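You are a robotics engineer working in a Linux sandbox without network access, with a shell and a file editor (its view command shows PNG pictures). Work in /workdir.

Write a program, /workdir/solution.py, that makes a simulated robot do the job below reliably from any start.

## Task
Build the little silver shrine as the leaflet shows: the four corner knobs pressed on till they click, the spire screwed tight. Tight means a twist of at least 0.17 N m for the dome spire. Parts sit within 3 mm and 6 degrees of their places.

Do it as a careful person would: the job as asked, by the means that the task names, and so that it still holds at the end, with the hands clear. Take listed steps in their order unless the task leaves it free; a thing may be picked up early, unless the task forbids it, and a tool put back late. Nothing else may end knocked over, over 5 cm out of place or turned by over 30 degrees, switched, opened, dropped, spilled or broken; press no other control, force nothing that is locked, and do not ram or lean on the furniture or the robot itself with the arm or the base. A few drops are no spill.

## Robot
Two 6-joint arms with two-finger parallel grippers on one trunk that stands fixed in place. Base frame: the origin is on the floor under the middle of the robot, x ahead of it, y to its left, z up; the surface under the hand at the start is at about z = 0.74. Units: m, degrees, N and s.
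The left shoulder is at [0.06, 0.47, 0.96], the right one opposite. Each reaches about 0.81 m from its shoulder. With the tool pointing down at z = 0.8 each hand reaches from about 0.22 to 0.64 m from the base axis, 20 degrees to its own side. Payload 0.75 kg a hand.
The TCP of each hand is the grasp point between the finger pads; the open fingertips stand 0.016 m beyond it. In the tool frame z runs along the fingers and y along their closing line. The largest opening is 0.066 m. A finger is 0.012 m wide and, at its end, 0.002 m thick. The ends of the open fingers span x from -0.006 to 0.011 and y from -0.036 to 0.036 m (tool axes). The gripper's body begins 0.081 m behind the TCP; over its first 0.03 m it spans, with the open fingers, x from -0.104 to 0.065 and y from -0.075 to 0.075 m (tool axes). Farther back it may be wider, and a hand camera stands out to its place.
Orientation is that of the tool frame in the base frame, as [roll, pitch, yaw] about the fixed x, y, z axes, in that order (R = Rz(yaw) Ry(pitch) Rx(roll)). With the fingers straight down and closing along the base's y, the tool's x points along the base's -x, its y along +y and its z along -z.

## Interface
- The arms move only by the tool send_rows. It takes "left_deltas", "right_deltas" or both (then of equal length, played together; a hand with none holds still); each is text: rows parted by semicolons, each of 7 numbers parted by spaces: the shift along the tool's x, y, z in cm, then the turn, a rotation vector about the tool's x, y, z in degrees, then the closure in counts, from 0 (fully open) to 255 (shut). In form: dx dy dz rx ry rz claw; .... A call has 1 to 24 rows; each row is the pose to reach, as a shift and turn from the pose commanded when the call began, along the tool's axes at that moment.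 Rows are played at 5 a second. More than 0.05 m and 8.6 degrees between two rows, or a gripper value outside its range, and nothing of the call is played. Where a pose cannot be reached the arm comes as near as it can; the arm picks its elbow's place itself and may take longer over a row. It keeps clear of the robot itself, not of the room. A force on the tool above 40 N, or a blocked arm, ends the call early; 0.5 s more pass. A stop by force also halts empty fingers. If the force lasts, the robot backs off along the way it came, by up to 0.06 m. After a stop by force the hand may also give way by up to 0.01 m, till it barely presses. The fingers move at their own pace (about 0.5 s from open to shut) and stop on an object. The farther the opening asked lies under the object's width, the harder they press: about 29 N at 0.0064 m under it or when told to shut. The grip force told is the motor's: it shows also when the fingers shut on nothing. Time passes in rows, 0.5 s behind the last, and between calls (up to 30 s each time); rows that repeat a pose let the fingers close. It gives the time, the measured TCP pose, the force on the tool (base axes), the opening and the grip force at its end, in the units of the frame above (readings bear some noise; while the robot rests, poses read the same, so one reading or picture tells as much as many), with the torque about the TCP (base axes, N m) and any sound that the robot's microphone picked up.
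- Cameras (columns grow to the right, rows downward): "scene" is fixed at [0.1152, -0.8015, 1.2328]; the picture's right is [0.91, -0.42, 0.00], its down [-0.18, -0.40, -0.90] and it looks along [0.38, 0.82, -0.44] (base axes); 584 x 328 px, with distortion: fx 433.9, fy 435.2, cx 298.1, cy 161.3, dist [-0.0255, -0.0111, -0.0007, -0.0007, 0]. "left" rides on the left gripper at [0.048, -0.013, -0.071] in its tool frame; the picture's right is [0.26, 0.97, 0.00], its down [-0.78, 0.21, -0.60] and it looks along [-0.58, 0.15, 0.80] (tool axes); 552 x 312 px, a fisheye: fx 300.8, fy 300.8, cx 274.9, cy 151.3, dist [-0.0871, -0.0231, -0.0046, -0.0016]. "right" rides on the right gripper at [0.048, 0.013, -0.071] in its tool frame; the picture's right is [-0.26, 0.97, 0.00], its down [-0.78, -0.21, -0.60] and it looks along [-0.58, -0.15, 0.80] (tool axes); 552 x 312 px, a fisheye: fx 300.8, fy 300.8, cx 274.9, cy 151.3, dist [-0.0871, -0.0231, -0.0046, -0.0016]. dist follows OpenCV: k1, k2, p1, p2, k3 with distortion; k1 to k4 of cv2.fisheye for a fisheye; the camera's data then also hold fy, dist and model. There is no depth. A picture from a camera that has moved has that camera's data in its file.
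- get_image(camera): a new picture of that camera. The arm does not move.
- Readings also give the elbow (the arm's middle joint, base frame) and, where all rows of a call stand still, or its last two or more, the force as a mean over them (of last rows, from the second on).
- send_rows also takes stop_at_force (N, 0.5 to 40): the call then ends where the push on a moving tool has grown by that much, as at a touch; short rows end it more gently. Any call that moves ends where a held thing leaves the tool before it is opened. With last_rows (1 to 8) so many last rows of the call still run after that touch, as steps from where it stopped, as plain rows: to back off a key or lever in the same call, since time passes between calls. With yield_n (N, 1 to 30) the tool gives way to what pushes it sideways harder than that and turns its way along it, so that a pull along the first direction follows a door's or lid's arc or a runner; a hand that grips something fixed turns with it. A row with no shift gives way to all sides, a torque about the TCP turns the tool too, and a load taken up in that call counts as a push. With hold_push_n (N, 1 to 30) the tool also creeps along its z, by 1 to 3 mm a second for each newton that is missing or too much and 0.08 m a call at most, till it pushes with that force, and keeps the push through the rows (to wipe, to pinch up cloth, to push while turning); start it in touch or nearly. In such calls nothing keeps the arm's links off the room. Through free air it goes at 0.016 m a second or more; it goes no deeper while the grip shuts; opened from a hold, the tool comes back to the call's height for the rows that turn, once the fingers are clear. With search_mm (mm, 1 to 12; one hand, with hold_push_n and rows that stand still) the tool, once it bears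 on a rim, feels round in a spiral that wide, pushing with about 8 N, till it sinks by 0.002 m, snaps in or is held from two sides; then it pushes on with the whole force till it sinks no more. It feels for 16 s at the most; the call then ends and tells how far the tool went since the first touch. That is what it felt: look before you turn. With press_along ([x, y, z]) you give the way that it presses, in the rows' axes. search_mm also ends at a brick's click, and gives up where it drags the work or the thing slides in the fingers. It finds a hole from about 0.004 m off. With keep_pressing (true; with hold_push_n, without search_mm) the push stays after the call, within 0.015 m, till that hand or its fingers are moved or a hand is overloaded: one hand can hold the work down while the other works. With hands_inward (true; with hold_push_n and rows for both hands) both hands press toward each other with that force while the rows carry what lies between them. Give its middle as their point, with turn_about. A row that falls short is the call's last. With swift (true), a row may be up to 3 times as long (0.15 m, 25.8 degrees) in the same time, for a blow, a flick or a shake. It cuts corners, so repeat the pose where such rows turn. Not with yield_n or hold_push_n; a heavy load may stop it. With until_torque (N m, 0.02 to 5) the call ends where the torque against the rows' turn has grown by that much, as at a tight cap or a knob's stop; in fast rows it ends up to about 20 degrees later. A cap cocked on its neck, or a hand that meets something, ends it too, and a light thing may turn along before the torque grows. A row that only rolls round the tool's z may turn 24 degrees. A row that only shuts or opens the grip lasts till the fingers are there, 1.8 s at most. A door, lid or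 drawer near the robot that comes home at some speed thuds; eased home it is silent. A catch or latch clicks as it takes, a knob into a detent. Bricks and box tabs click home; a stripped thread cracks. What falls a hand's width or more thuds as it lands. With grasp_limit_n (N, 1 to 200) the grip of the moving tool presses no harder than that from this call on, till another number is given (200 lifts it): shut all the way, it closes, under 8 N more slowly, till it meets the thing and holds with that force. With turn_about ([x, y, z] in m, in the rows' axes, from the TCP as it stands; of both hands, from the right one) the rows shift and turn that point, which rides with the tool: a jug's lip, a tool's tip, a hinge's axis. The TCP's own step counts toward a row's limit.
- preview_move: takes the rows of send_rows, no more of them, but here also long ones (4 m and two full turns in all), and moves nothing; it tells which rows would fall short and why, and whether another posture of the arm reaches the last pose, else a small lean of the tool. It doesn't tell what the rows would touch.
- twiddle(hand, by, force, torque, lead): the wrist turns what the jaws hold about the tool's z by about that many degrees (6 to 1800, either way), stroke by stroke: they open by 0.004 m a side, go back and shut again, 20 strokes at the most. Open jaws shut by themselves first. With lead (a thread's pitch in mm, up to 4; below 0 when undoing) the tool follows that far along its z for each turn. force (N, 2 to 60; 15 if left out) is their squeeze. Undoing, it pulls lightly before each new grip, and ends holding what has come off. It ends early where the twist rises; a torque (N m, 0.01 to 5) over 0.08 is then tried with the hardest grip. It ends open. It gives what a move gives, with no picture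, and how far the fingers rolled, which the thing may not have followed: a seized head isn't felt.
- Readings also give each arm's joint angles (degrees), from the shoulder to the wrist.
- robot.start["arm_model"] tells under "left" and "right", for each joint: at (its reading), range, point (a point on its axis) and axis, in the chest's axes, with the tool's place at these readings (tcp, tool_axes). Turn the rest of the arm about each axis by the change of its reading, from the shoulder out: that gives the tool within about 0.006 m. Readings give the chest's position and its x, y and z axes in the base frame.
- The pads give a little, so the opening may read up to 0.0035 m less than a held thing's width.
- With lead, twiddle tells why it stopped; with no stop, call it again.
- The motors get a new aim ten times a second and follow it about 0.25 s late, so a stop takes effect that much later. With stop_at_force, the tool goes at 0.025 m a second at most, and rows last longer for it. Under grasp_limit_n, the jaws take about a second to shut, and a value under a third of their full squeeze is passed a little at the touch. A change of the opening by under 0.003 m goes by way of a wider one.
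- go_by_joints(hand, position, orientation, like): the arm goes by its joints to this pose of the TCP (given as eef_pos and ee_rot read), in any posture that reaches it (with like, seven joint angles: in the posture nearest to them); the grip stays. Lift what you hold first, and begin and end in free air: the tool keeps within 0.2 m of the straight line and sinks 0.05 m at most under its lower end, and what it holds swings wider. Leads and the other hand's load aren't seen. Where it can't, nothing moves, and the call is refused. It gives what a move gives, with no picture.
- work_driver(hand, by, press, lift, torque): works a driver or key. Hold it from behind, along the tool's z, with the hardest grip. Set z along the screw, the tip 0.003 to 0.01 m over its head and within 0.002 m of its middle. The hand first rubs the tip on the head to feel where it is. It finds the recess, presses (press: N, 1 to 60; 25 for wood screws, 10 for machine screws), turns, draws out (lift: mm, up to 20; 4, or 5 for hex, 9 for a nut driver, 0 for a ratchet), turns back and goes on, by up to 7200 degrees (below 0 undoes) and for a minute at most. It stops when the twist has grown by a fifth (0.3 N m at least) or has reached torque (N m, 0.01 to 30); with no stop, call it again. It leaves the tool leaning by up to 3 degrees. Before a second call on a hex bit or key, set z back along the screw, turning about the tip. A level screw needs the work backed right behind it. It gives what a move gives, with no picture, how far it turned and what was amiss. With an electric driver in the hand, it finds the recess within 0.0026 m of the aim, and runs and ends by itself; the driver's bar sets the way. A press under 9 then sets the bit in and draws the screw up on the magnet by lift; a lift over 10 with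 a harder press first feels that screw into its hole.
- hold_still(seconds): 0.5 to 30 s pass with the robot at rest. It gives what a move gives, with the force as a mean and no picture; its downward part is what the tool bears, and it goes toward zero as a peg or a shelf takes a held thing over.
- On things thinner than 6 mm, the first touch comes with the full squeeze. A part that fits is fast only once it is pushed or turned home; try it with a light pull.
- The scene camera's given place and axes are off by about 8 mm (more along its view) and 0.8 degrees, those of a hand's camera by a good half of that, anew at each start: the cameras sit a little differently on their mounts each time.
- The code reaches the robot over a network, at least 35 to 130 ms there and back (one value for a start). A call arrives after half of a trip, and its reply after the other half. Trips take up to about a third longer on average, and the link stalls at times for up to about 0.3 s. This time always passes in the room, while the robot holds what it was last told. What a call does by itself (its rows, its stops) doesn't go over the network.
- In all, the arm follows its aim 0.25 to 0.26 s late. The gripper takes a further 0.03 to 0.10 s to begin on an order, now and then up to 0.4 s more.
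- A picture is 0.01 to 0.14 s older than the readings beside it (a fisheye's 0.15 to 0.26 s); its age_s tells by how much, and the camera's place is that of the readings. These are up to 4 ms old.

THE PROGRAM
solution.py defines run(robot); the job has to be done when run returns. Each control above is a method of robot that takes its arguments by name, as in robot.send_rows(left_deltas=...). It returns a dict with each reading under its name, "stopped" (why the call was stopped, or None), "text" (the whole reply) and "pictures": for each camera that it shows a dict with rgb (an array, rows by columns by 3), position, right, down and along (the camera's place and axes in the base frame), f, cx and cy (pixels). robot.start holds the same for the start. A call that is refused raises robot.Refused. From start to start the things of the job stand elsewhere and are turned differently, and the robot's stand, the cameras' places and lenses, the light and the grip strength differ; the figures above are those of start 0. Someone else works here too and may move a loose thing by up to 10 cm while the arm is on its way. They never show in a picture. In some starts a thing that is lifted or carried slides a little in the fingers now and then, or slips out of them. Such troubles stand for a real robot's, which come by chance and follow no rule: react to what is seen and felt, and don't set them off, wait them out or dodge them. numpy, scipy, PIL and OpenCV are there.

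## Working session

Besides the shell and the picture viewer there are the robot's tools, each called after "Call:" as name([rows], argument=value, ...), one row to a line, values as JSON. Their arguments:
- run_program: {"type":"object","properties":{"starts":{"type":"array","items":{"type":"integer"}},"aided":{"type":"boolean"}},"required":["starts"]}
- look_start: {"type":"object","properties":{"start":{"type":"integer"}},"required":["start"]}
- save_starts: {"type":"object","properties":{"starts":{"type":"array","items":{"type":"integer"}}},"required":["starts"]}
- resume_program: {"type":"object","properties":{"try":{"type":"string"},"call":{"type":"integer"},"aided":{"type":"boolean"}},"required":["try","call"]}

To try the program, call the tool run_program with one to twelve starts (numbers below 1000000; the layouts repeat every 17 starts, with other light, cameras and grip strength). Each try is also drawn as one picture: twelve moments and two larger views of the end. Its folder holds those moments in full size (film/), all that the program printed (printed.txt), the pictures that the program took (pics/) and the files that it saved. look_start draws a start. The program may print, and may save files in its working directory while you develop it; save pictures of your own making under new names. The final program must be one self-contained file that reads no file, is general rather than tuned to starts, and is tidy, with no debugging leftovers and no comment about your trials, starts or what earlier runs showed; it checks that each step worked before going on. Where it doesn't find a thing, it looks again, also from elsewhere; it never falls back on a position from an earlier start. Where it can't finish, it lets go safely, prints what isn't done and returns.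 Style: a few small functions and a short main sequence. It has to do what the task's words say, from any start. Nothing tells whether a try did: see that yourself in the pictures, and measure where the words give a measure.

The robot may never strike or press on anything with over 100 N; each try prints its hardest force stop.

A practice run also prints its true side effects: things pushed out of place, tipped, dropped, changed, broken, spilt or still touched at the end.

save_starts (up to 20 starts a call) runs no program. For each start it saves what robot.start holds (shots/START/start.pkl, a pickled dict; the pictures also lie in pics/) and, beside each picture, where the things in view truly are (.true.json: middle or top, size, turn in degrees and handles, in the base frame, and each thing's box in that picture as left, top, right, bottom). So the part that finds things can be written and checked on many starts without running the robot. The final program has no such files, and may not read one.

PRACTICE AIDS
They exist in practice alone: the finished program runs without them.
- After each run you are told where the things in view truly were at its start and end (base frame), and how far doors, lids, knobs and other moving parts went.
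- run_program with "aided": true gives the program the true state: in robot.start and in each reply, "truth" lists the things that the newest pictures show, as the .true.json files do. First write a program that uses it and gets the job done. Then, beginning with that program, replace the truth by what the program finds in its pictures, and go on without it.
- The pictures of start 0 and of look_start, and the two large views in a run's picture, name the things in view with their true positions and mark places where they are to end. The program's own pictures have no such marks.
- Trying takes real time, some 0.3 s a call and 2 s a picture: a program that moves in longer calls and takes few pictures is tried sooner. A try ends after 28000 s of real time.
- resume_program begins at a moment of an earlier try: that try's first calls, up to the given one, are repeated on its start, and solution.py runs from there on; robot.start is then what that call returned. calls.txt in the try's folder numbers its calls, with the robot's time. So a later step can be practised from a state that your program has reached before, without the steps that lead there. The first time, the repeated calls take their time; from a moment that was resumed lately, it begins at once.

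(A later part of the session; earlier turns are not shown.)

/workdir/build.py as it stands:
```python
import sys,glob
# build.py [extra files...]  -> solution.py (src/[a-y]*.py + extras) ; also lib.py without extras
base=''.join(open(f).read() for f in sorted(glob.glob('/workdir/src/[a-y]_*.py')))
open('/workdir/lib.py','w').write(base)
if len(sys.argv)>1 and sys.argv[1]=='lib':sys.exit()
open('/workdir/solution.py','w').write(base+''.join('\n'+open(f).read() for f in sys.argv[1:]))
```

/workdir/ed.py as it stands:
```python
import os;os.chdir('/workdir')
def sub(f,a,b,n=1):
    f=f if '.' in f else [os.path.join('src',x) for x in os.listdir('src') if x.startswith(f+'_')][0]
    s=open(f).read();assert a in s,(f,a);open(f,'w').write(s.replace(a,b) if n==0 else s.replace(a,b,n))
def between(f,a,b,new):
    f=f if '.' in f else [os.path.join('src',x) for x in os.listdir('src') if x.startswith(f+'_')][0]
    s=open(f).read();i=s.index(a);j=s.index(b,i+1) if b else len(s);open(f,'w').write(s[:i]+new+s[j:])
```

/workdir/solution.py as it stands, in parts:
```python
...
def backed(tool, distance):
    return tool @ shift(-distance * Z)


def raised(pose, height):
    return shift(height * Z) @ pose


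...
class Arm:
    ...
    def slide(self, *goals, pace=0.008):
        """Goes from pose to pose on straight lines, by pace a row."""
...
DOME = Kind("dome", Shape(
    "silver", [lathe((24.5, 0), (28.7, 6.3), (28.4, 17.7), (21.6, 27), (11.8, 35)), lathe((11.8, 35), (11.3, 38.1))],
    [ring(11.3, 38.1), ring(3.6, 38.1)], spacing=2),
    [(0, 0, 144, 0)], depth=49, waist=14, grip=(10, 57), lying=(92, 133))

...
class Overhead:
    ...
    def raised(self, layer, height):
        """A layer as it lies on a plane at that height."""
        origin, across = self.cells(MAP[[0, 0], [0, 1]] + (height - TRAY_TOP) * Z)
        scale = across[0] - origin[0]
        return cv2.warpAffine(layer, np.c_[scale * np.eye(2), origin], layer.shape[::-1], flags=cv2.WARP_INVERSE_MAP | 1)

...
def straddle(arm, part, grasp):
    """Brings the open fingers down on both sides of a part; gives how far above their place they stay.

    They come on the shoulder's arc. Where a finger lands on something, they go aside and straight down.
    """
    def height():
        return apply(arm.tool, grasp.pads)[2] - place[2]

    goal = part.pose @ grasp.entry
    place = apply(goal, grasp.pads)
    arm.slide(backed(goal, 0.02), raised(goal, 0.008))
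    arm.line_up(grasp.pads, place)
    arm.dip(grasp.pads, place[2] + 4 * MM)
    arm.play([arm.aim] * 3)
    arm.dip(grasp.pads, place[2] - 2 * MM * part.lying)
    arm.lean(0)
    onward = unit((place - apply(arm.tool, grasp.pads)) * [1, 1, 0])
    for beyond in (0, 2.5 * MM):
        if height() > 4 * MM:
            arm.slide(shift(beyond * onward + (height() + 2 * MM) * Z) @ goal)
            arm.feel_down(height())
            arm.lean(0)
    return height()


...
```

Call:
run_program(starts=[67,74,86,73,92,44], aided=true)

```text
start 67: the program ran to its end; ended at 510 s after 262 calls; force stops 0; side effects: none; picture: runs/025_start67/film.png
truly, at the start (base frame, m): shrine plinth middle [0.407, -0.162, 0.771], turned 136.0 degrees; lotus seat middle [0.298, -0.344, 0.759], turned 2.0 degrees; arched panel middle [0.565, -0.34, 0.796], turned -90.0 degrees; side railing middle [0.58, -0.435, 0.775], turned -90.0 degrees; side railing middle [0.59, -0.085, 0.775], turned -90.0 degrees; shrine pillar middle [0.375, -0.34, 0.81], turned -90.0 degrees; shrine pillar middle [0.375, -0.4, 0.81], turned -90.0 degrees; shrine pillar middle [0.445, -0.34, 0.81], turned -90.0 degrees; shrine pillar middle [0.445, -0.4, 0.81], turned -90.0 degrees; shrine roof middle [0.541, 0.027, 0.787], turned 15.0 degrees; fluted dome middle [0.411, -0.005, 0.771], turned -177.0 degrees; corner knob middle [0.295, -0.401, 0.753], turned 180.0 degrees; corner knob middle [0.521, -0.35, 0.765], turned -109.0 degrees; corner knob middle [0.528, -0.316, 0.765], turned -100.0 degrees; corner knob middle [0.535, -0.24, 0.765], turned -88.0 degrees; dome spire middle [0.291, 0.111, 0.765], turned -178.0 degrees
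truly, at the end (base frame, m): shrine plinth middle [0.407, -0.162, 0.771], turned 136.0 degrees; lotus seat middle [0.298, -0.344, 0.759], turned 2.0 degrees; arched panel middle [0.565, -0.34, 0.796], turned -90.0 degrees; side railing middle [0.58, -0.435, 0.775], turned -90.0 degrees; side railing middle [0.59, -0.085, 0.775], turned -90.0 degrees; shrine pillar middle [0.375, -0.34, 0.81], turned -90.0 degrees; shrine pillar middle [0.375, -0.4, 0.81], turned -90.0 degrees; shrine pillar middle [0.445, -0.34, 0.81], turned -90.0 degrees; shrine pillar middle [0.445, -0.4, 0.81], turned -90.0 degrees; shrine roof middle [0.541, 0.027, 0.787], turned 15.0 degrees; fluted dome middle [0.341, 0.091, 0.771], turned 8.0 degrees; corner knob middle [0.295, -0.401, 0.753], turned 180.0 degrees; corner knob middle [0.521, -0.35, 0.765], turned -109.0 degrees; corner knob middle [0.528, -0.316, 0.765], turned -100.0 degrees; corner knob middle [0.535, -0.24, 0.765], turned -88.0 degrees; dome spire middle [0.291, 0.111, 0.765], turned -178.0 degrees
tipped 108
Trouble: tipped
dome [0.34 0.09 0.78] 133.0 TRUE [0.343, 0.089, 0.771] y9.0 t180
Trouble: there is no room for the left arm
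dome [0.34 0.09 0.78] 133.0 TRUE [0.341, 0.091, 0.771] y8.0 t180
dome [0.34 0.09 0.78] 133.05589110746507 TRUE [0.341, 0.091, 0.771] y8.0 t180
dome [0.34 0.09 0.78] 133.12067963237877 TRUE [0.341, 0.091, 0.771] y8.0 t180
Trouble: the dome is not where it was
dev stop
cpu 143 calls 262 t 509.6

start 74: the program ran to its end; ended at 501 s after 256 calls; force stops 0; side effects: none; picture: runs/025_start74/film.png
truly, at the start (base frame, m): shrine plinth middle [0.538, -0.12, 0.771], turned -173.0 degrees; lotus seat middle [0.545, -0.337, 0.762], turned -175.0 degrees; arched panel middle [0.615, -0.29, 0.796], turned -90.0 degrees; side railing middle [0.63, -0.385, 0.775], turned -90.0 degrees; side railing middle [0.64, -0.035, 0.775], turned -90.0 degrees; shrine pillar middle [0.425, -0.29, 0.81], turned -90.0 degrees; shrine pillar middle [0.425, -0.35, 0.81], turned -90.0 degrees; shrine pillar middle [0.495, -0.29, 0.81], turned -90.0 degrees; shrine pillar middle [0.495, -0.35, 0.81], turned -90.0 degrees; shrine roof middle [0.575, 0.085, 0.787], turned -90.0 degrees; fluted dome middle [0.378, 0.065, 0.771], turned 0.0 degrees; corner knob middle [0.336, -0.276, 0.753], turned -101.0 degrees; corner knob middle [0.343, -0.23, 0.753], turned 53.0 degrees; corner knob middle [0.39, -0.38, 0.765], turned 4.0 degrees; corner knob middle [0.653, -0.29, 0.765], turned -117.0 degrees; dome spire middle [0.44, 0.045, 0.777], turned 32.0 degrees
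truly, at the end (base frame, m): shrine plinth middle [0.538, -0.12, 0.771], turned -173.0 degrees; lotus seat middle [0.545, -0.337, 0.762], turned -175.0 degrees; arched panel middle [0.615, -0.29, 0.796], turned -90.0 degrees; side railing middle [0.63, -0.385, 0.775], turned -90.0 degrees; side railing middle [0.64, -0.035, 0.775], turned -90.0 degrees; shrine pillar middle [0.425, -0.29, 0.81], turned -90.0 degrees; shrine pillar middle [0.425, -0.35, 0.81], turned -90.0 degrees; shrine pillar middle [0.495, -0.29, 0.81], turned -90.0 degrees; shrine pillar middle [0.495, -0.35, 0.81], turned -90.0 degrees; shrine roof middle [0.575, 0.085, 0.787], turned -90.0 degrees; fluted dome middle [0.401, -0.029, 0.771], turned -89.0 degrees; corner knob middle [0.336, -0.276, 0.753], turned -101.0 degrees; corner knob middle [0.343, -0.23, 0.753], turned 53.0 degrees; corner knob middle [0.39, -0.38, 0.765], turned 4.0 degrees; corner knob middle [0.653, -0.29, 0.765], turned -117.0 degrees; dome spire middle [0.44, 0.045, 0.777], turned 32.0 degrees
tipped 108
Trouble: tipped
dome [ 0.41 -0.03  0.78] 133.0 TRUE [0.401, -0.029, 0.771] y-89.0 t180
dome [ 0.41 -0.03  0.78] 132.99676915750996 TRUE [0.401, -0.029, 0.771] y-89.0 t180
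dome [ 0.41 -0.04  0.78] 133.03461146333876 TRUE [0.401, -0.029, 0.771] y-89.0 t180
dome [ 0.4  -0.03  0.78] 132.99537970618113 TRUE [0.401, -0.029, 0.771] y-89.0 t180
end [ 0.41 -0.03  0.78] 92.00266775244617 TRUE [0.401, -0.029, 0.771] y-89.0 t180
Not done: lotus seat, arched panel, side railing, pillar, roof, corner knob, dome, spire, clicking the knobs, tightening the spire
The spire bore a twist of 0.00 N m.
cpu 143 calls 256 t 501.1

start 86: the program ran to its end; ended at 529 s after 268 calls; force stops 0; side effects: none; picture: runs/025_start86/film.png
truly, at the start (base frame, m): shrine plinth middle [0.398, -0.226, 0.771], turned 165.0 degrees; lotus seat middle [0.316, 0.069, 0.762], turned 178.0 degrees; arched panel middle [0.515, -0.34, 0.796], turned -90.0 degrees; side railing middle [0.53, -0.435, 0.775], turned -90.0 degrees; side railing middle [0.54, -0.085, 0.775], turned -90.0 degrees; shrine pillar middle [0.325, -0.34, 0.81], turned -90.0 degrees; shrine pillar middle [0.325, -0.4, 0.81], turned -90.0 degrees; shrine pillar middle [0.395, -0.34, 0.81], turned -90.0 degrees; shrine pillar middle [0.395, -0.4, 0.81], turned -90.0 degrees; shrine roof middle [0.521, 0.039, 0.787], turned 4.0 degrees; fluted dome middle [0.394, -0.023, 0.771], turned -32.0 degrees; corner knob middle [0.27, -0.171, 0.765], turned 171.0 degrees; corner knob middle [0.541, -0.304, 0.765], turned -85.0 degrees; corner knob middle [0.435, -0.428, 0.765], turned 27.0 degrees; corner knob middle [0.59, -0.16, 0.753], turned 54.0 degrees; dome spire middle [0.328, 0.165, 0.75], turned -167.0 degrees
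truly, at the end (base frame, m): shrine plinth middle [0.398, -0.226, 0.771], turned 165.0 degrees; lotus seat middle [0.316, 0.069, 0.762], turned 178.0 degrees; arched panel middle [0.515, -0.34, 0.796], turned -90.0 degrees; side railing middle [0.53, -0.435, 0.775], turned -90.0 degrees; side railing middle [0.54, -0.085, 0.775], turned -90.0 degrees; shrine pillar middle [0.325, -0.34, 0.81], turned -90.0 degrees; shrine pillar middle [0.325, -0.4, 0.81], turned -90.0 degrees; shrine pillar middle [0.395, -0.34, 0.81], turned -90.0 degrees; shrine pillar middle [0.395, -0.4, 0.81], turned -90.0 degrees; shrine roof middle [0.521, 0.039, 0.787], turned 4.0 degrees; fluted dome middle [0.334, -0.093, 0.771], turned 157.0 degrees; corner knob middle [0.27, -0.171, 0.765], turned 171.0 degrees; corner knob middle [0.541, -0.304, 0.765], turned -85.0 degrees; corner knob middle [0.435, -0.428, 0.765], turned 27.0 degrees; corner knob middle [0.59, -0.16, 0.753], turned 54.0 degrees; dome spire middle [0.328, 0.165, 0.75], turned -167.0 degrees
tipped 108
Trouble: tipped
dome [ 0.35 -0.02  0.78] 133.0 TRUE [0.343, -0.025, 0.771] y163.0 t180
Trouble: the dome is not where it was
dome [ 0.34 -0.09  0.78] 132.99999999999997 TRUE [0.333, -0.095, 0.771] y157.0 t180
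dome [ 0.34 -0.09  0.78] 133.01136943700766 TRUE [0.333, -0.095, 0.771] y157.0 t180
dome [ 0.34 -0.09  0.78] 132.9941765105495 TRUE [0.333, -0.095, 0.771] y157.0 t180
Trouble: there is no room for the right arm
dev stop
cpu 147 calls 268 t 529.0

start 73: the program ran to its end; ended at 373 s after 208 calls; force stops 0; side effects: none; picture: runs/025_start73/film.png
truly, at the start (base frame, m): shrine plinth middle [0.391, -0.183, 0.771], turned 2.0 degrees; lotus seat middle [0.582, -0.179, 0.759], turned 178.0 degrees; arched panel middle [0.515, -0.29, 0.796], turned -90.0 degrees; side railing middle [0.53, -0.385, 0.775], turned -90.0 degrees; side railing middle [0.54, -0.035, 0.775], turned -90.0 degrees; shrine pillar middle [0.325, -0.29, 0.81], turned -90.0 degrees; shrine pillar middle [0.325, -0.35, 0.81], turned -90.0 degrees; shrine pillar middle [0.395, -0.29, 0.81], turned -90.0 degrees; shrine pillar middle [0.395, -0.35, 0.81], turned -90.0 degrees; shrine roof middle [0.344, 0.192, 0.784], turned -52.0 degrees; fluted dome middle [0.316, 0.034, 0.771], turned 170.0 degrees; corner knob middle [0.265, -0.318, 0.765], turned -105.0 degrees; corner knob middle [0.592, -0.349, 0.748], turned 110.0 degrees; corner knob middle [0.263, -0.235, 0.765], turned 2.0 degrees; corner knob middle [0.325, -0.483, 0.753], turned 19.0 degrees; dome spire middle [0.278, -0.083, 0.777], turned 40.0 degrees
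truly, at the end (base frame, m): shrine plinth middle [0.391, -0.183, 0.771], turned 2.0 degrees; lotus seat middle [0.582, -0.179, 0.759], turned 179.0 degrees; arched panel middle [0.515, -0.29, 0.796], turned -90.0 degrees; side railing middle [0.53, -0.385, 0.775], turned -90.0 degrees; side railing middle [0.54, -0.035, 0.775], turned -90.0 degrees; shrine pillar middle [0.325, -0.29, 0.81], turned -90.0 degrees; shrine pillar middle [0.325, -0.35, 0.81], turned -90.0 degrees; shrine pillar middle [0.395, -0.29, 0.81], turned -90.0 degrees; shrine pillar middle [0.395, -0.35, 0.81], turned -90.0 degrees; shrine roof middle [0.344, 0.192, 0.784], turned -52.0 degrees; fluted dome middle [0.316, 0.012, 0.771], turned 179.0 degrees; corner knob middle [0.265, -0.318, 0.765], turned -105.0 degrees; corner knob middle [0.592, -0.349, 0.748], turned 110.0 degrees; corner knob middle [0.263, -0.235, 0.765], turned 2.0 degrees; corner knob middle [0.325, -0.483, 0.753], turned 19.0 degrees; dome spire middle [0.278, -0.083, 0.777], turned 40.0 degrees
tipped 108
Trouble: tipped
dome [0.37 0.02 0.78] 133.0 TRUE [0.37, 0.022, 0.773] y-92.0 t132
dome [0.31 0.01 0.77] 0.0 TRUE [0.305, -0.001, 0.811] y171.0 t37
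end [0.32 0.01 0.77] 0.28161290180386656 TRUE [0.316, 0.012, 0.771] y179.0 t0
Not done: lotus seat, arched panel, side railing, pillar, roof, corner knob, dome, spire, clicking the knobs, tightening the spire
The spire bore a twist of 0.00 N m.
cpu 68 calls 208 t 373.1

start 92: the program ran to its end; ended at 503 s after 243 calls; force stops 0; side effects: none; picture: runs/025_start92/film.png
truly, at the start (base frame, m): shrine plinth middle [0.371, -0.235, 0.771], turned 12.0 degrees; lotus seat middle [0.336, -0.055, 0.762], turned -70.0 degrees; arched panel middle [0.565, -0.34, 0.796], turned -90.0 degrees; side railing middle [0.58, -0.435, 0.775], turned -90.0 degrees; side railing middle [0.59, -0.085, 0.775], turned -90.0 degrees; shrine pillar middle [0.375, -0.34, 0.81], turned -90.0 degrees; shrine pillar middle [0.375, -0.4, 0.81], turned -90.0 degrees; shrine pillar middle [0.445, -0.34, 0.81], turned -90.0 degrees; shrine pillar middle [0.445, -0.4, 0.81], turned -90.0 degrees; shrine roof middle [0.395, 0.147, 0.784], turned -41.0 degrees; fluted dome middle [0.569, -0.231, 0.771], turned 67.0 degrees; corner knob middle [0.47, -0.535, 0.753], turned -59.0 degrees; corner knob middle [0.285, -0.411, 0.748], turned -93.0 degrees; corner knob middle [0.502, -0.37, 0.765], turned -61.0 degrees; corner knob middle [0.509, -0.439, 0.765], turned -97.0 degrees; dome spire middle [0.336, 0.025, 0.777], turned -18.0 degrees
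truly, at the end (base frame, m): shrine plinth middle [0.371, -0.235, 0.771], turned 12.0 degrees; lotus seat middle [0.336, -0.055, 0.762], turned -70.0 degrees; arched panel middle [0.565, -0.34, 0.796], turned -90.0 degrees; side railing middle [0.58, -0.435, 0.775], turned -90.0 degrees; side railing middle [0.59, -0.085, 0.775], turned -90.0 degrees; shrine pillar middle [0.375, -0.34, 0.81], turned -90.0 degrees; shrine pillar middle [0.375, -0.4, 0.81], turned -90.0 degrees; shrine pillar middle [0.445, -0.34, 0.81], turned -90.0 degrees; shrine pillar middle [0.445, -0.4, 0.81], turned -90.0 degrees; shrine roof middle [0.395, 0.147, 0.784], turned -41.0 degrees; fluted dome middle [0.428, -0.08, 0.771], turned -1.0 degrees; corner knob middle [0.47, -0.535, 0.753], turned -59.0 degrees; corner knob middle [0.285, -0.411, 0.748], turned -93.0 degrees; corner knob middle [0.502, -0.37, 0.765], turned -61.0 degrees; corner knob middle [0.509, -0.439, 0.765], turned -97.0 degrees; dome spire middle [0.336, 0.025, 0.777], turned -19.0 degrees
tipped 108
Trouble: tipped
dome [ 0.43 -0.08  0.78] 133.0 TRUE [0.428, -0.08, 0.771] y-1.0 t180
Trouble: the dome is not where it was
dome [ 0.43 -0.08  0.78] 133.0 TRUE [0.428, -0.08, 0.771] y-1.0 t180
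dome [ 0.43 -0.08  0.78] 133.01509971067853 TRUE [0.428, -0.08, 0.771] y-1.0 t180
dome [ 0.43 -0.08  0.78] 132.96401523182686 TRUE [0.428, -0.08, 0.771] y-1.0 t180
no relay
Not done: lotus seat, arched panel, side railing, pillar, roof, corner knob, dome, spire, clicking the knobs, tightening the spire
The spire bore a twist of 0.00 N m.
cpu 172 calls 243 t 502.5

start 44: the program ran to its end; ended at 329 s after 177 calls; force stops 0; side effects: none; picture: runs/025_start44/film.png
truly, at the start (base frame, m): shrine plinth middle [0.349, -0.182, 0.771], turned 102.0 degrees; lotus seat middle [0.57, -0.203, 0.762], turned -160.0 degrees; arched panel middle [0.515, -0.29, 0.796], turned -90.0 degrees; side railing middle [0.53, -0.385, 0.775], turned -90.0 degrees; side railing middle [0.54, -0.035, 0.775], turned -90.0 degrees; shrine pillar middle [0.325, -0.29, 0.81], turned -90.0 degrees; shrine pillar middle [0.325, -0.35, 0.81], turned -90.0 degrees; shrine pillar middle [0.395, -0.29, 0.81], turned -90.0 degrees; shrine pillar middle [0.395, -0.35, 0.81], turned -90.0 degrees; shrine roof middle [0.356, 0.094, 0.787], turned -17.0 degrees; fluted dome middle [0.389, -0.028, 0.771], turned 169.0 degrees; corner knob middle [0.441, -0.437, 0.765], turned -117.0 degrees; corner knob middle [0.397, -0.406, 0.765], turned 102.0 degrees; corner knob middle [0.424, -0.51, 0.753], turned 178.0 degrees; dome spire middle [0.298, -0.065, 0.777], turned 69.0 degrees; green work board middle [0.415, -0.15, 0.753], turned -90.0 degrees
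truly, at the end (base frame, m): shrine plinth middle [0.349, -0.182, 0.771], turned 102.0 degrees; lotus seat middle [0.57, -0.203, 0.762], turned -160.0 degrees; arched panel middle [0.515, -0.29, 0.796], turned -90.0 degrees; side railing middle [0.53, -0.385, 0.775], turned -90.0 degrees; side railing middle [0.54, -0.035, 0.775], turned -90.0 degrees; shrine pillar middle [0.325, -0.29, 0.81], turned -90.0 degrees; shrine pillar middle [0.325, -0.35, 0.81], turned -90.0 degrees; shrine pillar middle [0.395, -0.29, 0.81], turned -90.0 degrees; shrine pillar middle [0.395, -0.35, 0.81], turned -90.0 degrees; shrine roof middle [0.356, 0.094, 0.787], turned -16.0 degrees; fluted dome middle [0.311, -0.487, 0.762], turned 46.0 degrees; corner knob middle [0.441, -0.437, 0.765], turned -117.0 degrees; corner knob middle [0.397, -0.406, 0.765], turned 102.0 degrees; corner knob middle [0.424, -0.51, 0.753], turned 178.0 degrees; corner knob middle [0.464, -0.141, 0.765], turned 173.0 degrees; dome spire middle [0.298, -0.065, 0.777], turned 69.0 degrees
tipped 100
Trouble: tipped
dome [ 0.31 -0.49  0.76] 133.0 TRUE [0.311, -0.487, 0.762] y46.0 t127
no relay
Not done: lotus seat, arched panel, side railing, pillar, roof, corner knob, dome, spire, clicking the knobs, tightening the spire
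The spire bore a twist of 0.00 N m.
cpu 113 calls 177 t 328.6
```

```bash
cd /workdir; for d in runs/018* runs/02[0-4]*; do awk -v d=${d#runs/} '/\] == /{on=($3=="dome")} on&&/\] == /{split($0,a,"lean ");l=substr(a[2],1,6); arm=$4} on&&/loose/{t=$NF} on&&/straddled/{s=$0; sub(/.*straddled/,"",s)} on&&/lifted/{f=1} on&&f&&/held at/{h=$0; sub(/.*held at/,"",h); print d,arm,l,t,s,h; f=0}' $d/dev.txt; done | awk '{print}' | sort -k4,4 | awk '$4!="t0"{print} $4=="t0"&&(n++<12){print}'
```

```text
018_start21 right 16/16  t0   [2.14 0.04 8.07] open 54.2
018_start34 right 24/24  t0   [0.17 0.24 8.03] open 53.8
018_start42 right 24/24  t0   [ 1.81 -0.14  6.96] open 54.5
020_start17 right 24/24  t0  [1.1  1.29 0.24]  [4.34 0.08 9.23] open 54.1
020_start23 right 16/16  t0  [0.82 0.21 0.43]  [ 3.77 -0.03 13.22] open 54.1
021_start40 right 24/24  t0  [0.62 1.18 0.39]  [ 2.3  -0.   10.01] open 55.9
021_start55 right 16/16  t0  [2.7  1.93 0.85]  [6.4  0.18 9.76] open 54.4
022_start51 right 24/24  t0  [ 0.32  1.58 -1.28]  [ 4.24 -0.03  7.8 ] open 54.2
022_start72 right 16/16  t0  [1.68 1.92 1.92]  [ 7.81  0.16 10.39] open 54.1
023_start74 right 24/24  t0  [ 1.53  0.23 -0.24]  [ 0.42 -0.    9.27] open 56.1
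023_start89 right 16/16  t0  [ 1.19  1.32 -0.34]  [4.43 0.01 8.53] open 54.1
024_start74 right 16/16  t0  [-0.25  0.58  0.23]  [ 3.99  0.15 12.46] open 54.3
020_start20 right 16/22  t28  [ 0.43  0.61 -0.14]  [4.49 0.22 8.55] open 54.0
023_start71 right 16/20  t28  [-0.88 -0.25 -1.25]  [5.4  0.43 8.98] open 55.8
018_start47 left 0/16 t t16   [4.91 0.23 8.3 ] open 54.5
021_start30 left 0/16 t t16  [0.48 0.08 0.87]  [ 3.16 -0.19  9.53] open 55.7
021_start36 left 0/25 t t25  [ 0.86 -1.79  0.13]  [-2.86 -0.32  7.95] open 55.3
022_start53 left 8/20 t t25  [ 0.18  0.09 -0.16]  [ 3.69 -0.21  8.14] open 56.0
023_start64 left 0/16 t t16  [ 1.82 -1.77  1.13]  [ 5.34 -0.23  8.25] open 54.8
023_start64 left 8/22 t t27  [ 0.56 -1.21  1.6 ]  [4.11 0.38 9.6 ] open 55.0
023_start70 left 0/26 t t25  [ 1.51 -1.1   1.06]  [-2.43 -0.27  8.42] open 55.1
024_start64 left 0/16 t t16  [ 1.67 -0.88  0.07]  [ 4.36 -0.2   7.4 ] open 55.9
024_start88 right 8/24 t t28  [ 1.34  1.74 -0.27]  [ 4.11  0.22 11.94] open 55.6
018_start22 right 8/8 t= t0   [-0.28  0.02  6.25] open 55.9
018_start35 right 8/8 t= t0   [ 3.6  -0.04 11.82] open 54.4
018_start43 right 8/8 t= t0   [ 2.99 -0.1   9.06] open 54.3
018_start44 right 0/0 t= t0   [ 2.88 -0.2   7.97] open 55.0
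018_start45 left 0/1 t= t0   [2.85 0.06 8.44] open 55.5
018_start45 right 0/0 t= t0   [ 4.44 -0.08  8.1 ] open 55.9
018_start47 right 0/0 t= t0   [ 3.51 -0.18  9.35] open 54.7
020_start24 right 8/8 t= t0  [-1.05  0.1  -2.75]  [ 1.61 -0.15  6.9 ] open 55.6
020_start26 right 0/0 t= t0  [ 0.24 -0.94 -1.94]  [ 1.8  -0.07  6.97] open 54.9
020_start29 left 0/0 t= t0  [-1.31 -0.39 -0.98]  [1.33 0.22 7.58] open 56.0
020_start29 right 0/0 t= t0  [-0.27 -0.54  1.11]  [ 2.26 -0.05 10.47] open 54.1
020_start31 left 8/8 t= t0  [ 1.24 -0.33 -1.2 ]  [ 3.79 -0.01  7.87] open 56.1
020_start31 right 0/0 t= t0  [-0.55 -0.07  0.54]  [ 2.51 -0.1   9.67] open 55.9
020_start32 right 8/8 t= t0  [ 0.46 -0.06 -0.26]  [3.15 0.09 8.71] open 54.0
021_start30 right 0/0 t= t0  [ 0.33 -0.46 -1.54]  [ 2.97 -0.16  7.33] open 55.7
021_start36 right 0/0 t= t0  [-1.02 -1.34 -2.43]  [1.56 0.07 7.14] open 55.1
021_start39 right 8/8 t= t0  [-0.48  0.17  0.12]  [2.5  0.   9.49] open 55.6
021_start41 right 8/8 t= t0  [-2.4  -0.45 -3.28]  [ 1.16 -0.07  6.77] open 55.4
021_start46 left 8/8 t= t0  [ 3.1  -1.51 -1.22]  [ 2.35 -0.   10.16] open 54.3
021_start46 right 0/0 t= t0  [ 0.13 -0.05 -1.35]  [ 2.89 -0.11  8.18] open 54.3
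021_start48 left 8/8 t= t0  [ 1.04 -1.27  0.85]  [ 4.65 -0.05  8.87] open 54.3
021_start48 right 0/0 t= t0  [-1.17 -1.81 -1.54]  [ 0.85 -0.13  7.68] open 53.9
021_start50 right 8/8 t= t0  [-0.08 -0.61 -0.85]  [ 2.77 -0.06  8.34] open 55.9
021_start52 right 8/8 t= t0  [ 0.86  0.5  -1.76]  [3.67 0.09 7.65] open 53.9
022_start53 right 0/0 t= t0  [-0.8  -0.48 -0.53]  [ 1.86 -0.29  9.11] open 54.0
022_start56 right 8/8 t= t0  [0.58 1.2  1.93]  [ 5.02 -0.04 11.15] open 55.6
022_start60 right 8/8 t= t0  [ 0.57 -0.02 -0.8 ]  [ 3.04 -0.01  8.39] open 55.2
022_start63 left 0/0 t= t0  [ 0.05  0.38 -1.42]  [3.51 0.19 6.49] open 56.0
022_start63 right 0/1 t= t0  [ 0.1  -1.55 -1.44]  [ 1.8 -0.1  7.6] open 54.4
022_start65 left 8/8 t= t0  [ 0.07 -0.86  1.52]  [ 4.35 -0.04  9.88] open 54.2
022_start65 right 0/0 t= t0  [-0.43 -0.32 -3.26]  [ 2.7  -0.05  5.65] open 53.9
022_start66 right 8/8 t= t0  [ 0.49  0.   -0.4 ]  [3.59 0.01 8.28] open 53.9
022_start69 right 8/8 t= t0  [-0.47  0.92  1.06]  [ 3.76 -0.12 10.5 ] open 53.9
023_start64 right 0/0 t= t0  [-0.01  0.06  0.15]  [ 3.42 -0.08  9.89] open 55.8
023_start67 right 8/8 t= t0  [-0.48  0.58 -0.68]  [ 4.09 -0.19  8.48] open 55.9
023_start70 right 0/0 t= t0  [ 0.59 -0.71 -1.33]  [ 3.32 -0.2   7.62] open 55.9
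023_start73 right 8/8 t= t0  [ 1.01  2.57 -0.58]  [ 5.15 -0.15  8.42] open 55.3
023_start75 right 8/8 t= t0  [-0.62 -0.95 -2.51]  [ 1.69 -0.07  6.77] open 55.5
023_start82 left 8/8 t= t0  [ 1.68 -1.19  0.95]  [5.88 0.04 9.03] open 55.8
023_start82 right 0/0 t= t0  [ 0.58 -0.49 -0.92]  [ 2.82 -0.15  8.24] open 55.9
023_start86 right 8/8 t= t0  [-0.07  0.21 -2.38]  [3.26 0.05 7.04] open 54.1
024_start64 right 0/0 t= t0  [-0.22 -0.08  0.18]  [3.51 0.08 9.52] open 54.8
024_start67 right 8/8 t= t0  [0.57 0.88 0.5 ]  [ 5.25 -0.03 10.4 ] open 56.3
024_start73 right 8/8 t= t0  [-0.22  1.24  0.24]  [ 2.53 -0.09  9.07] open 55.7
024_start82 left 8/8 t= t0  [0.17 0.29 1.23]  [ 2.81  0.02 10.29] open 55.7
024_start82 right 0/0 t= t0  [-0.01 -1.27 -2.02]  [ 2.38 -0.18  6.93] open 56.0
024_start86 right 8/8 t= t0  [ 0.15 -0.19 -1.1 ]  [ 2.61 -0.04  8.09] open 54.0
024_start92 right 8/8 t= t0  [-0.96  0.08 -2.3 ]  [ 2.51 -0.06  7.9 ] open 55.0
024_start99 left 8/8 t= t0  [-0.52 -0.23 -0.61]  [ 2.7  -0.04  8.47] open 55.8
024_start99 right 0/0 t= t0  [ 1.33 -0.27  0.29]  [3.32 0.01 9.5 ] open 55.8
```

```bash
cd /workdir; for k in roof spire; do for d in runs/018* runs/02[0-4]*; do awk -v k=$k -v d=${d#runs/} '/\] == /{if(p)print p; p="";on=($3==k)} on&&/\] == /{split($0,a,"lean ");l=substr(a[2],1,5); arm=$4} on&&/loose/{t=$NF} on&&/straddled/{s=$0; sub(/.*straddled/,"",s)} on&&/lifted/{f=1} on&&f&&/held at/{h=$0; sub(/.*held at/,"",h); p=d" "arm" "l" "t" "h; f=0} on&&p&&/held at/{e=$0; sub(/.*held at/,"",e); sub(/open.*/,"",e)} on&&p&&/sink/{p=p" -> "e} on&&/!!/{p=p" !!!! "s} END{if(p)print p}' $d/dev.txt; done > /tmp/$k.txt; echo $k; grep '!!!!' /tmp/$k.txt | cut -c1-150; echo; grep -v '!!!!' /tmp/$k.txt | grep 02[234]_ | cut -c1-110 | head -42; done
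```

```text
roof
020_start24 left 8/8 t t6  [ 2.85  0.03 10.76] open 51.3 !!!!  [1.06 0.09 1.04]
021_start46 right 8/8 t t0  [2.77 0.05 9.64] open 49.8 !!!!  [0.56 0.33 0.18]
 !!!! 
 !!!!  [0.25 0.69 0.68]
 !!!! 

022_start51 left 31/31 t0  [ 2.42 -0.04 10.  ] open 51.2
022_start51 right 0/0 t t0  [ 0.84 -0.03  7.11] open 51.2 ->  [ 0.81 -0.08  7.16] 
022_start53 right 31/31 t0  [ 4.82 -0.06  9.21] open 51.4 ->  [ 7.31  0.03 13.43] 
022_start56 left 8/10  t7  [3.09 0.11 8.85] open 51.4
022_start56 right 8/8 t t0  [ 3.86 -0.02  8.  ] open 51.1 ->  [ 3.9  -0.    8.05] 
022_start58 left 8/8 t t6  [ 2.86 -0.05  9.21] open 49.8
022_start58 right 0/0 t t0  [ 2.69 -0.04  8.99] open 49.5 ->  [ 2.72 -0.    9.02] 
022_start60 left 8/8 t t0  [1.13 0.08 9.03] open 51.2
022_start60 right 16/16 t0  [ 2.64 -0.09  9.  ] open 49.8 ->  [2.58 0.01 9.09] 
022_start63 right 31/31 t0  [3.2  0.05 9.78] open 49.6 ->  [3.2  0.17 9.82] 
022_start65 left 24/24 t0  [ 3.23  0.04 10.54] open 49.7
022_start65 right 0/0 t t0  [ 2.57 -0.09  8.73] open 51.4 ->  [ 2.6  -0.05  8.72] 
022_start66 right 24/24 t0  [ 3.67 -0.03  8.4 ] open 50.0 ->  [ 5.89 -0.01 13.25] 
022_start69 left 24/24 t0  [ 3.66  0.07 10.23] open 50.0
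022_start69 right 0/1 t t0  [ 0.73 -0.07  9.3 ] open 49.8 ->  [ 0.65 -0.04  9.31] 
022_start72 right 31/31 t0  [ 3.73 -0.02  9.94] open 50.0 ->  [3.78 0.02 9.92] 
023_start64 left 8/8 t t0  [3.24 0.09 9.77] open 49.7
023_start64 right 0/0 t t0  [ 1.91 -0.02  7.81] open 49.9 ->  [1.89 0.01 7.81] 
023_start67 left 37/37 t0  [3.65 0.03 9.  ] open 51.3
023_start67 right 16/16 t0  [ 2.17 -0.01 10.82] open 51.5 ->  [ 2.18 -0.04 10.88] 
023_start70 right 31/31 t0  [ 4.81 -0.03 10.65] open 51.1 ->  [ 4.9   0.06 10.72] 
023_start71 left 24/24 t0  [ 3.38 -0.    8.59] open 51.1
023_start71 right 8/8 t t0  [ 0.73 -0.   10.5 ] open 50.0 ->  [ 0.67  0.01 10.53] 
023_start73 left 8/8 t t7  [3.37 0.02 9.45] open 51.1
023_start73 right 8/8 t t0  [3.44 0.15 9.37] open 51.1 ->  [ 2.17 -0.01  9.7 ] 
023_start74 left 31/31 t0  [2.05 0.   9.13] open 49.9
023_start74 right 0/0 t t0  [3.9  0.33 9.56] open 51.5 ->  [ 2.85 -0.08  9.59] 
023_start75 left 16/16 t6  [ 4.69  0.   10.56] open 49.7
023_start75 right 0/0 t t0  [ 0.51 -0.03  6.42] open 49.8 ->  [ 0.54 -0.03  6.44] 
023_start82 left 24/24 t0  [3.9  0.03 8.49] open 49.9
023_start82 right 0/0 t t0  [ 2.72 -0.12  7.84] open 51.0 ->  [ 2.75 -0.06  7.8 ] 
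023_start86 left 16/16 t0  [2.38 0.35 8.68] open 51.2
023_start86 right 0/0 t t0  [0.97 0.02 8.89] open 49.8 ->  [ 0.92 -0.01  8.89] 
023_start89 right 31/31 t0  [ 3.75 -0.05 10.5 ] open 49.8 ->  [ 3.78 -0.05 10.56] 
024_start64 left 8/8 t t0  [ 2.38  0.12 10.66] open 49.8
024_start64 right 0/0 t t0  [ 2.28  0.   10.21] open 51.3 ->  [ 2.25 -0.01 10.21] 
024_start67 left 37/37 t0  [ 0.8   0.01 10.02] open 51.6
024_start67 right 16/16 t0  [ 3.97 -0.01 10.5 ] open 51.6 ->  [ 3.98 -0.02 10.59] 
024_start73 left 8/8 t t7  [4.23 0.03 9.34] open 51.3
024_start73 right 8/8 t t0  [-0.99 -0.06  7.72] open 49.8 ->  [-0.97 -0.04  7.75] 
024_start74 left 31/31 t0  [3.1  0.09 8.67] open 49.6
024_start74 right 8/8 t t0  [ 3.6  -0.02  8.21] open 50.0 ->  [ 3.61 -0.    8.26] 
spire
 !!!!  [ 0.9  -1.47 -3.14]
021_start36 right 43/55 t100  [-8.94  0.62 15.59] open 21.9 !!!!  [ 0.09  3.52 11.9 ]
 !!!!  [-1.64  3.25 10.82]
021_start36 right 43/55 t98  [-7.53  0.58 13.93] open 22.6 !!!!  [1.96 2.89 9.51]
021_start46 right 24/24 t0  [ 3.28 -0.24 12.85] open 23.8 !!!!  [ 0.09 -1.08 -1.81]
021_start46 right 24/24 t0  [ 1.14 -0.2  13.85] open 23.9 !!!!  [ 1.54 -0.34  0.51]
021_start48 right 54/45 t99  [1.61 0.04 7.71] open 23.4 !!!!  [-0.45  1.31 -0.65]
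 !!!!  [ 0.06 -0.61 -1.36]
 !!!!  [ 0.29 -1.13 -0.5 ]
022_start69 left 48/50 t98  [-0.21 -0.31 11.98] open 24.0 !!!!  [ 0.04 -2.42  1.21]
023_start70 right 8/8 t t0  [ 2.76 -0.23 10.98] open 23.3 !!!!  [-0.41 -0.64 -2.08]

022_start51 right 0/0 t t0  [ 2.56 -0.3  12.59] open 23.5 ->  [ 2.23 -0.32 12.96] 
022_start53 left 90/17 t99  [3.84 0.06 9.98] open 23.8
022_start53 right 48/50 t100  [ 3.2  -0.15 11.88] open 23.0
022_start53 right 0/0 t t0  [ 1.68 -0.11  8.16] open 23.4 ->  [ 1.78 -0.11  7.93] 
022_start56 right 8/8 t t0  [ 4.25 -0.33 11.85] open 23.5 ->  [ 4.25 -0.37 11.84] 
022_start60 right 8/8 t t0  [ 2.12 -0.22 12.29] open 23.2 ->  [ 2.28 -0.23 12.16] 
022_start63 right 24/24 t0  [ 0.08 -0.09 12.91] open 23.9 ->  [ 0.02 -0.34 13.76] 
022_start65 left 90/17 t98  [5.86 0.06 9.16] open 22.9
022_start65 right 48/50 t100  [ 2.16  0.11 12.25] open 23.0
022_start65 right 0/0 t t0  [ 3.11 -0.17 12.43] open 23.3 ->  [ 2.67 -0.29 13.24] 
022_start66 left 8/8 t t0  [1.77 0.29 8.44] open 22.9
022_start66 right 0/1 t t0  [ 1.79 -0.09  8.08] open 23.3 ->  [ 1.73 -0.15  8.2 ] 
022_start69 right 0/0 t t0  [ 4.35 -0.15 11.84] open 23.6 ->  [ 4.25 -0.17 11.87] 
022_start72 right 31/31 t0  [ 2.38 -0.26 11.13] open 23.4 ->  [ 2.48 -0.3  11.05] 
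023_start64 right 24/24 t0  [ 4.25 -0.27 13.61] open 23.8 ->  [ 4.17 -0.17 13.65] 
023_start67 left 0/0 t t0  [3.53 0.15 9.2 ] open 23.1
023_start67 right 0/0 t t0  [ 2.44 -0.18 12.21] open 24.1 ->  [ 2.13 -0.25 12.83] 
023_start70 left 90/17 t99  [ 4.18  0.16 10.1 ] open 23.8
023_start70 right 48/51 t100  [ 2.46 -0.03 10.31] open 23.2
023_start70 right 0/0 t t0  [ 2.31 -0.21 13.09] open 23.8 ->  [ 2.46 -0.21 12.61] 
023_start71 right 16/16 t0  [ 2.76 -0.16  8.99] open 23.7
023_start71 right 0/0 t t0  [ 2.1  -0.24 12.13] open 23.6 ->  [ 1.53 -0.37 13.33] 
023_start73 right 8/8 t t0  [ 4.08 -0.37 12.82] open 23.1 ->  [ 3.79 -0.4  13.28] 
023_start74 right 24/24 t0  [ 4.95 -0.39 14.44] open 24.0 ->  [ 4.9  -0.36 14.27] 
023_start75 right 8/8 t t0  [ 1.75 -0.31 10.94] open 23.6 ->  [ 1.77 -0.32 10.97] 
023_start82 left 90/17 t98  [ 3.22  0.15 11.44] open 23.5
023_start82 right 62/36 t100  [ 1.19 -0.37  9.39] open 23.0
023_start82 right 48/51 t100  [ 2.99  0.01 12.26] open 23.0
023_start82 right 0/0 t t0  [ 2.16 -0.39 13.55] open 23.4 ->  [ 1.99 -0.4  13.83] 
023_start86 left 54/44 t98  [ 2.31 -0.58  6.44] open 24.1
023_start86 right 76/27 t98  [ 2.32 -0.09  9.99] open 23.2
023_start86 right 48/51 t99  [ 2.81 -0.14 12.85] open 23.4
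023_start86 right 0/0 t t0  [ 3.26 -0.11 12.66] open 23.5 ->  [ 3.04 -0.23 13.08] 
023_start89 right 31/31 t0  [ 3.5  -0.18 12.32] open 23.5 ->  [ 3.45 -0.2  12.35] 
024_start64 right 24/24 t0  [ 3.16 -0.21 13.04] open 23.9 ->  [ 3.18 -0.18 12.95] 
024_start67 left 0/0 t t0  [1.7  0.28 6.38] open 23.3
024_start67 right 0/0 t t0  [ 1.73 -0.23 11.07] open 23.6 ->  [ 1.46 -0.26 11.59] 
024_start73 right 8/8 t t0  [ 3.43 -0.25 12.97] open 23.4 ->  [ 3.23 -0.26 13.28] 
024_start74 right 24/24 t0  [ 5.12 -0.43 12.96] open 24.3 ->  [ 5.04 -0.46 13.18] 
024_start82 left 90/17 t98  [ 3.66 -0.05 10.61] open 23.4
024_start82 right 62/37 t99  [ 0.46 -0.18  8.94] open 23.4
024_start82 right 48/50 t99  [ 2.66 -0.2  11.12] open 23.4
```

```bash
cd /workdir; export OMP_NUM_THREADS=1; python3 - <<'EOF'
from ed import *
sub('e','lying=(92, 133))','lying=(131,))')
sub('k','arm.slide(backed(goal, 0.02), raised(goal, 0.008))','arm.slide(backed(goal, 0.02), raised(goal, 0.003 if part.kind is DOME else 0.008))')
EOF
python3 build.py; wc solution.py; awk 'length>120{print FILENAME":"FNR": "$0}' src/*.py; python3 - <<'EOF'
import ast,re
s=open('solution.py').read();t=ast.parse(s)
names=set()
for n in ast.walk(t):
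    if isinstance(n,(ast.FunctionDef,ast.ClassDef)):names.add(n.name)
    if isinstance(n,ast.Name) and isinstance(n.ctx,ast.Store):names.add(n.id)
    if isinstance(n,ast.Attribute) and isinstance(n.ctx,ast.Store):names.add(n.attr)
    if isinstance(n,ast.alias):names.add(n.asname or n.name)
    if isinstance(n,ast.arg):names.add(n.arg)
print([n for n in names if len(re.findall(r'\b'+n+r'\b',s))<2])
for f in ast.walk(t):
    if isinstance(f,ast.FunctionDef):
        used={n.id for n in ast.walk(f) if isinstance(n,ast.Name) and isinstance(n.ctx,ast.Load)}
        st={n.id for n in ast.walk(f) if isinstance(n,ast.Name) and isinstance(n.ctx,ast.Store)}|{a.arg for a in f.args.args}
        if st-used-{'_','self'}:print(f.name,st-used)
        if f.end_lineno-f.lineno>24:print('long',f.name,f.end_lineno-f.lineno)
EOF
```

```text
 1939 12025 95225 solution.py
src/a_geometry.py:93:     """How far a pose may be off: three shifts (mm) and three turns (degrees), the turns about a point if one is given."""
src/b_shapes.py:85:     return np.any([np.zeros(len(points), bool)] + [shape.crossing(apply(inverse(pose), eye), apply(inverse(pose), points))[0]
src/c_vision.py:90:                 "wood": ramp(tint, 0.05, 0.2) * (1 - gold), "felt": ramp(warm, -0.2, -0.3), "dark": ramp(bright, 95, 60)}
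src/c_vision.py:127:         own = 0.65 + 0.5 * inner if self.shaded else (0.15 + inner) * ((inner > outer + 0.2) | (self.shape.colour != "gold"))
src/c_vision.py:147:         contrast = sample(material, places - gap * self.normals[every]) - sample(material, places + gap * self.normals[every])
src/d_arm.py:43:         rest = np.array([cos(pitch) * out - sin(pitch) * Z, [-out[1], out[0], 0], sin(pitch) * out + cos(pitch) * Z]) @ pose[:3, :3]
src/d_arm.py:109:         """Gives the motors an absolute aim, as rows count from one that slowly drifts and that a stop leaves unknown."""
src/d_arm.py:159:             pieces = max(length(step[:3]) / 0.046, length(step[3:]) / (8 * DEG), stretched * (rows[-1] - aim)[1] / (1.2 * DEG))
src/e_parts.py:14:     def __init__(self, name, shape, places=(), depth=0, waist=0, grip=(0, 0), lean=31, lying=(), round=True, holder=None):
src/e_parts.py:55:     [(x, 0, 25, 90) for x in (-50, 50)], depth=13, waist=25, grip=(27, 3.4), lean=54, round=False, holder=slot_holder(13))
src/h_planning.py:55:     """How awkward it is to come down to this pose from so high, with that strain on a stretched arm; may be infinite."""
src/h_planning.py:83:         costs[spin] = pose_cost(bench, arm, tool, grasp.ajar, points, rise, level) + 2 * (length(toward) + toward @ tool[:3, 0])
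src/h_planning.py:143:              + np.maximum(0, 0.31 - spots[:, 0]) / 0.02 + (np.maximum(0, bench.builder.distance(spots) - 0.53) / 0.03) ** 2)
src/h_planning.py:173:     goals = [goal._replace(cost=effort(bench, Part(part.kind, goal.pose), later)) for goal in resting_places(bench, part)]
src/h_planning.py:221:             goals.append(Goal(shift(step) @ pin.pose, far / (4 * MM) + distance / 0.02 + max(0, 0.04 - free) / (4 * MM)))
src/h_planning.py:253:                                                               for margin, end in zip(margins, ends))) for tool in tools):
src/i_recognition.py:21:         self.made_of = {name: sample(picture.made_of[name], pixels).astype(np.uint8) for name in ("gold", "silver", "felt")}
src/i_recognition.py:34:         return cv2.warpAffine(layer, np.c_[scale * np.eye(2), origin], layer.shape[::-1], flags=cv2.WARP_INVERSE_MAP | 1)
src/i_recognition.py:46:         """For each sideways step of a part, how well its shadow is filled and left bare around; and what that counts."""
src/i_recognition.py:89:         tilts += [turn(tilt * DEG * (Y, -X, -Y, X)[beyond.argmax()]) for tilt in ((7,) if kind is ROOF else (15, 25, 35))
src/i_recognition.py:122:         fine = [best_rest(views, bench, kind, apply(pose, kind.waist * Z), 0.005) for score, pose in rough if score > 0.27]
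src/i_recognition.py:134:     _, labels, stats, _ = cv2.connectedComponentsWithStats(cv2.morphologyEx(mask.astype(np.uint8), cv2.MORPH_OPEN, np.ones((5, 5))))
src/i_recognition.py:141:     """Finds the board by its felt, unless some of that is hidden, and the foot of the easel by the leaflet behind it."""
src/j_survey.py:63:     return nudge(guess, np.median([step_to(guess, fit.pose) for _, fit in sightings], 0) * [1, 1, 0, 0, 0, 1]), sightings
src/k_handling.py:53:     poses = [nudge(roof, np.r_[rise * MM * Z, yaw * DEG * Z]) for yaw in np.linspace(-1.5, 1.5, 5) for rise in (-2, 0, 2)]
src/k_handling.py:84:             return [fit_from(arm.hold @ shift(aside * MM * X), 1.5, 0.7, 1.5, 0.7, 0.7, 1) for aside in range(-10, 11, 2)]
src/k_handling.py:88:                 for slip, swing in [(slip, 0) for slip in range(-4, 13, 4)] + [(0, side * swing) for side in (-1, 1) for swing in (10, 25, 45)]]
src/k_handling.py:203:     arm.hold = shift(foot) @ turn(turn_of(inverse(arm.tool) @ level @ inverse(arm.hold)) * Y) @ shift(-arm.hold[:3, 3]) @ arm.hold
src/k_handling.py:233:     """Lowers the held part to its seat, touching down a little aside where it does not go in; tells whether it got there.
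src/k_handling.py:261:     """Presses the held knob, harder and harder, till more than so many snaps have been heard; tells whether they were."""
src/k_handling.py:296:     fit = Fit(picture, part.kind.shape, part.pose, slack(2, 2, 1.5, 1.5, 1.5, 2), 10, screens=bench.screens(part), shaded=True)
['rays']
long plan_way 29
long sink 25
long screw_tight 35
```

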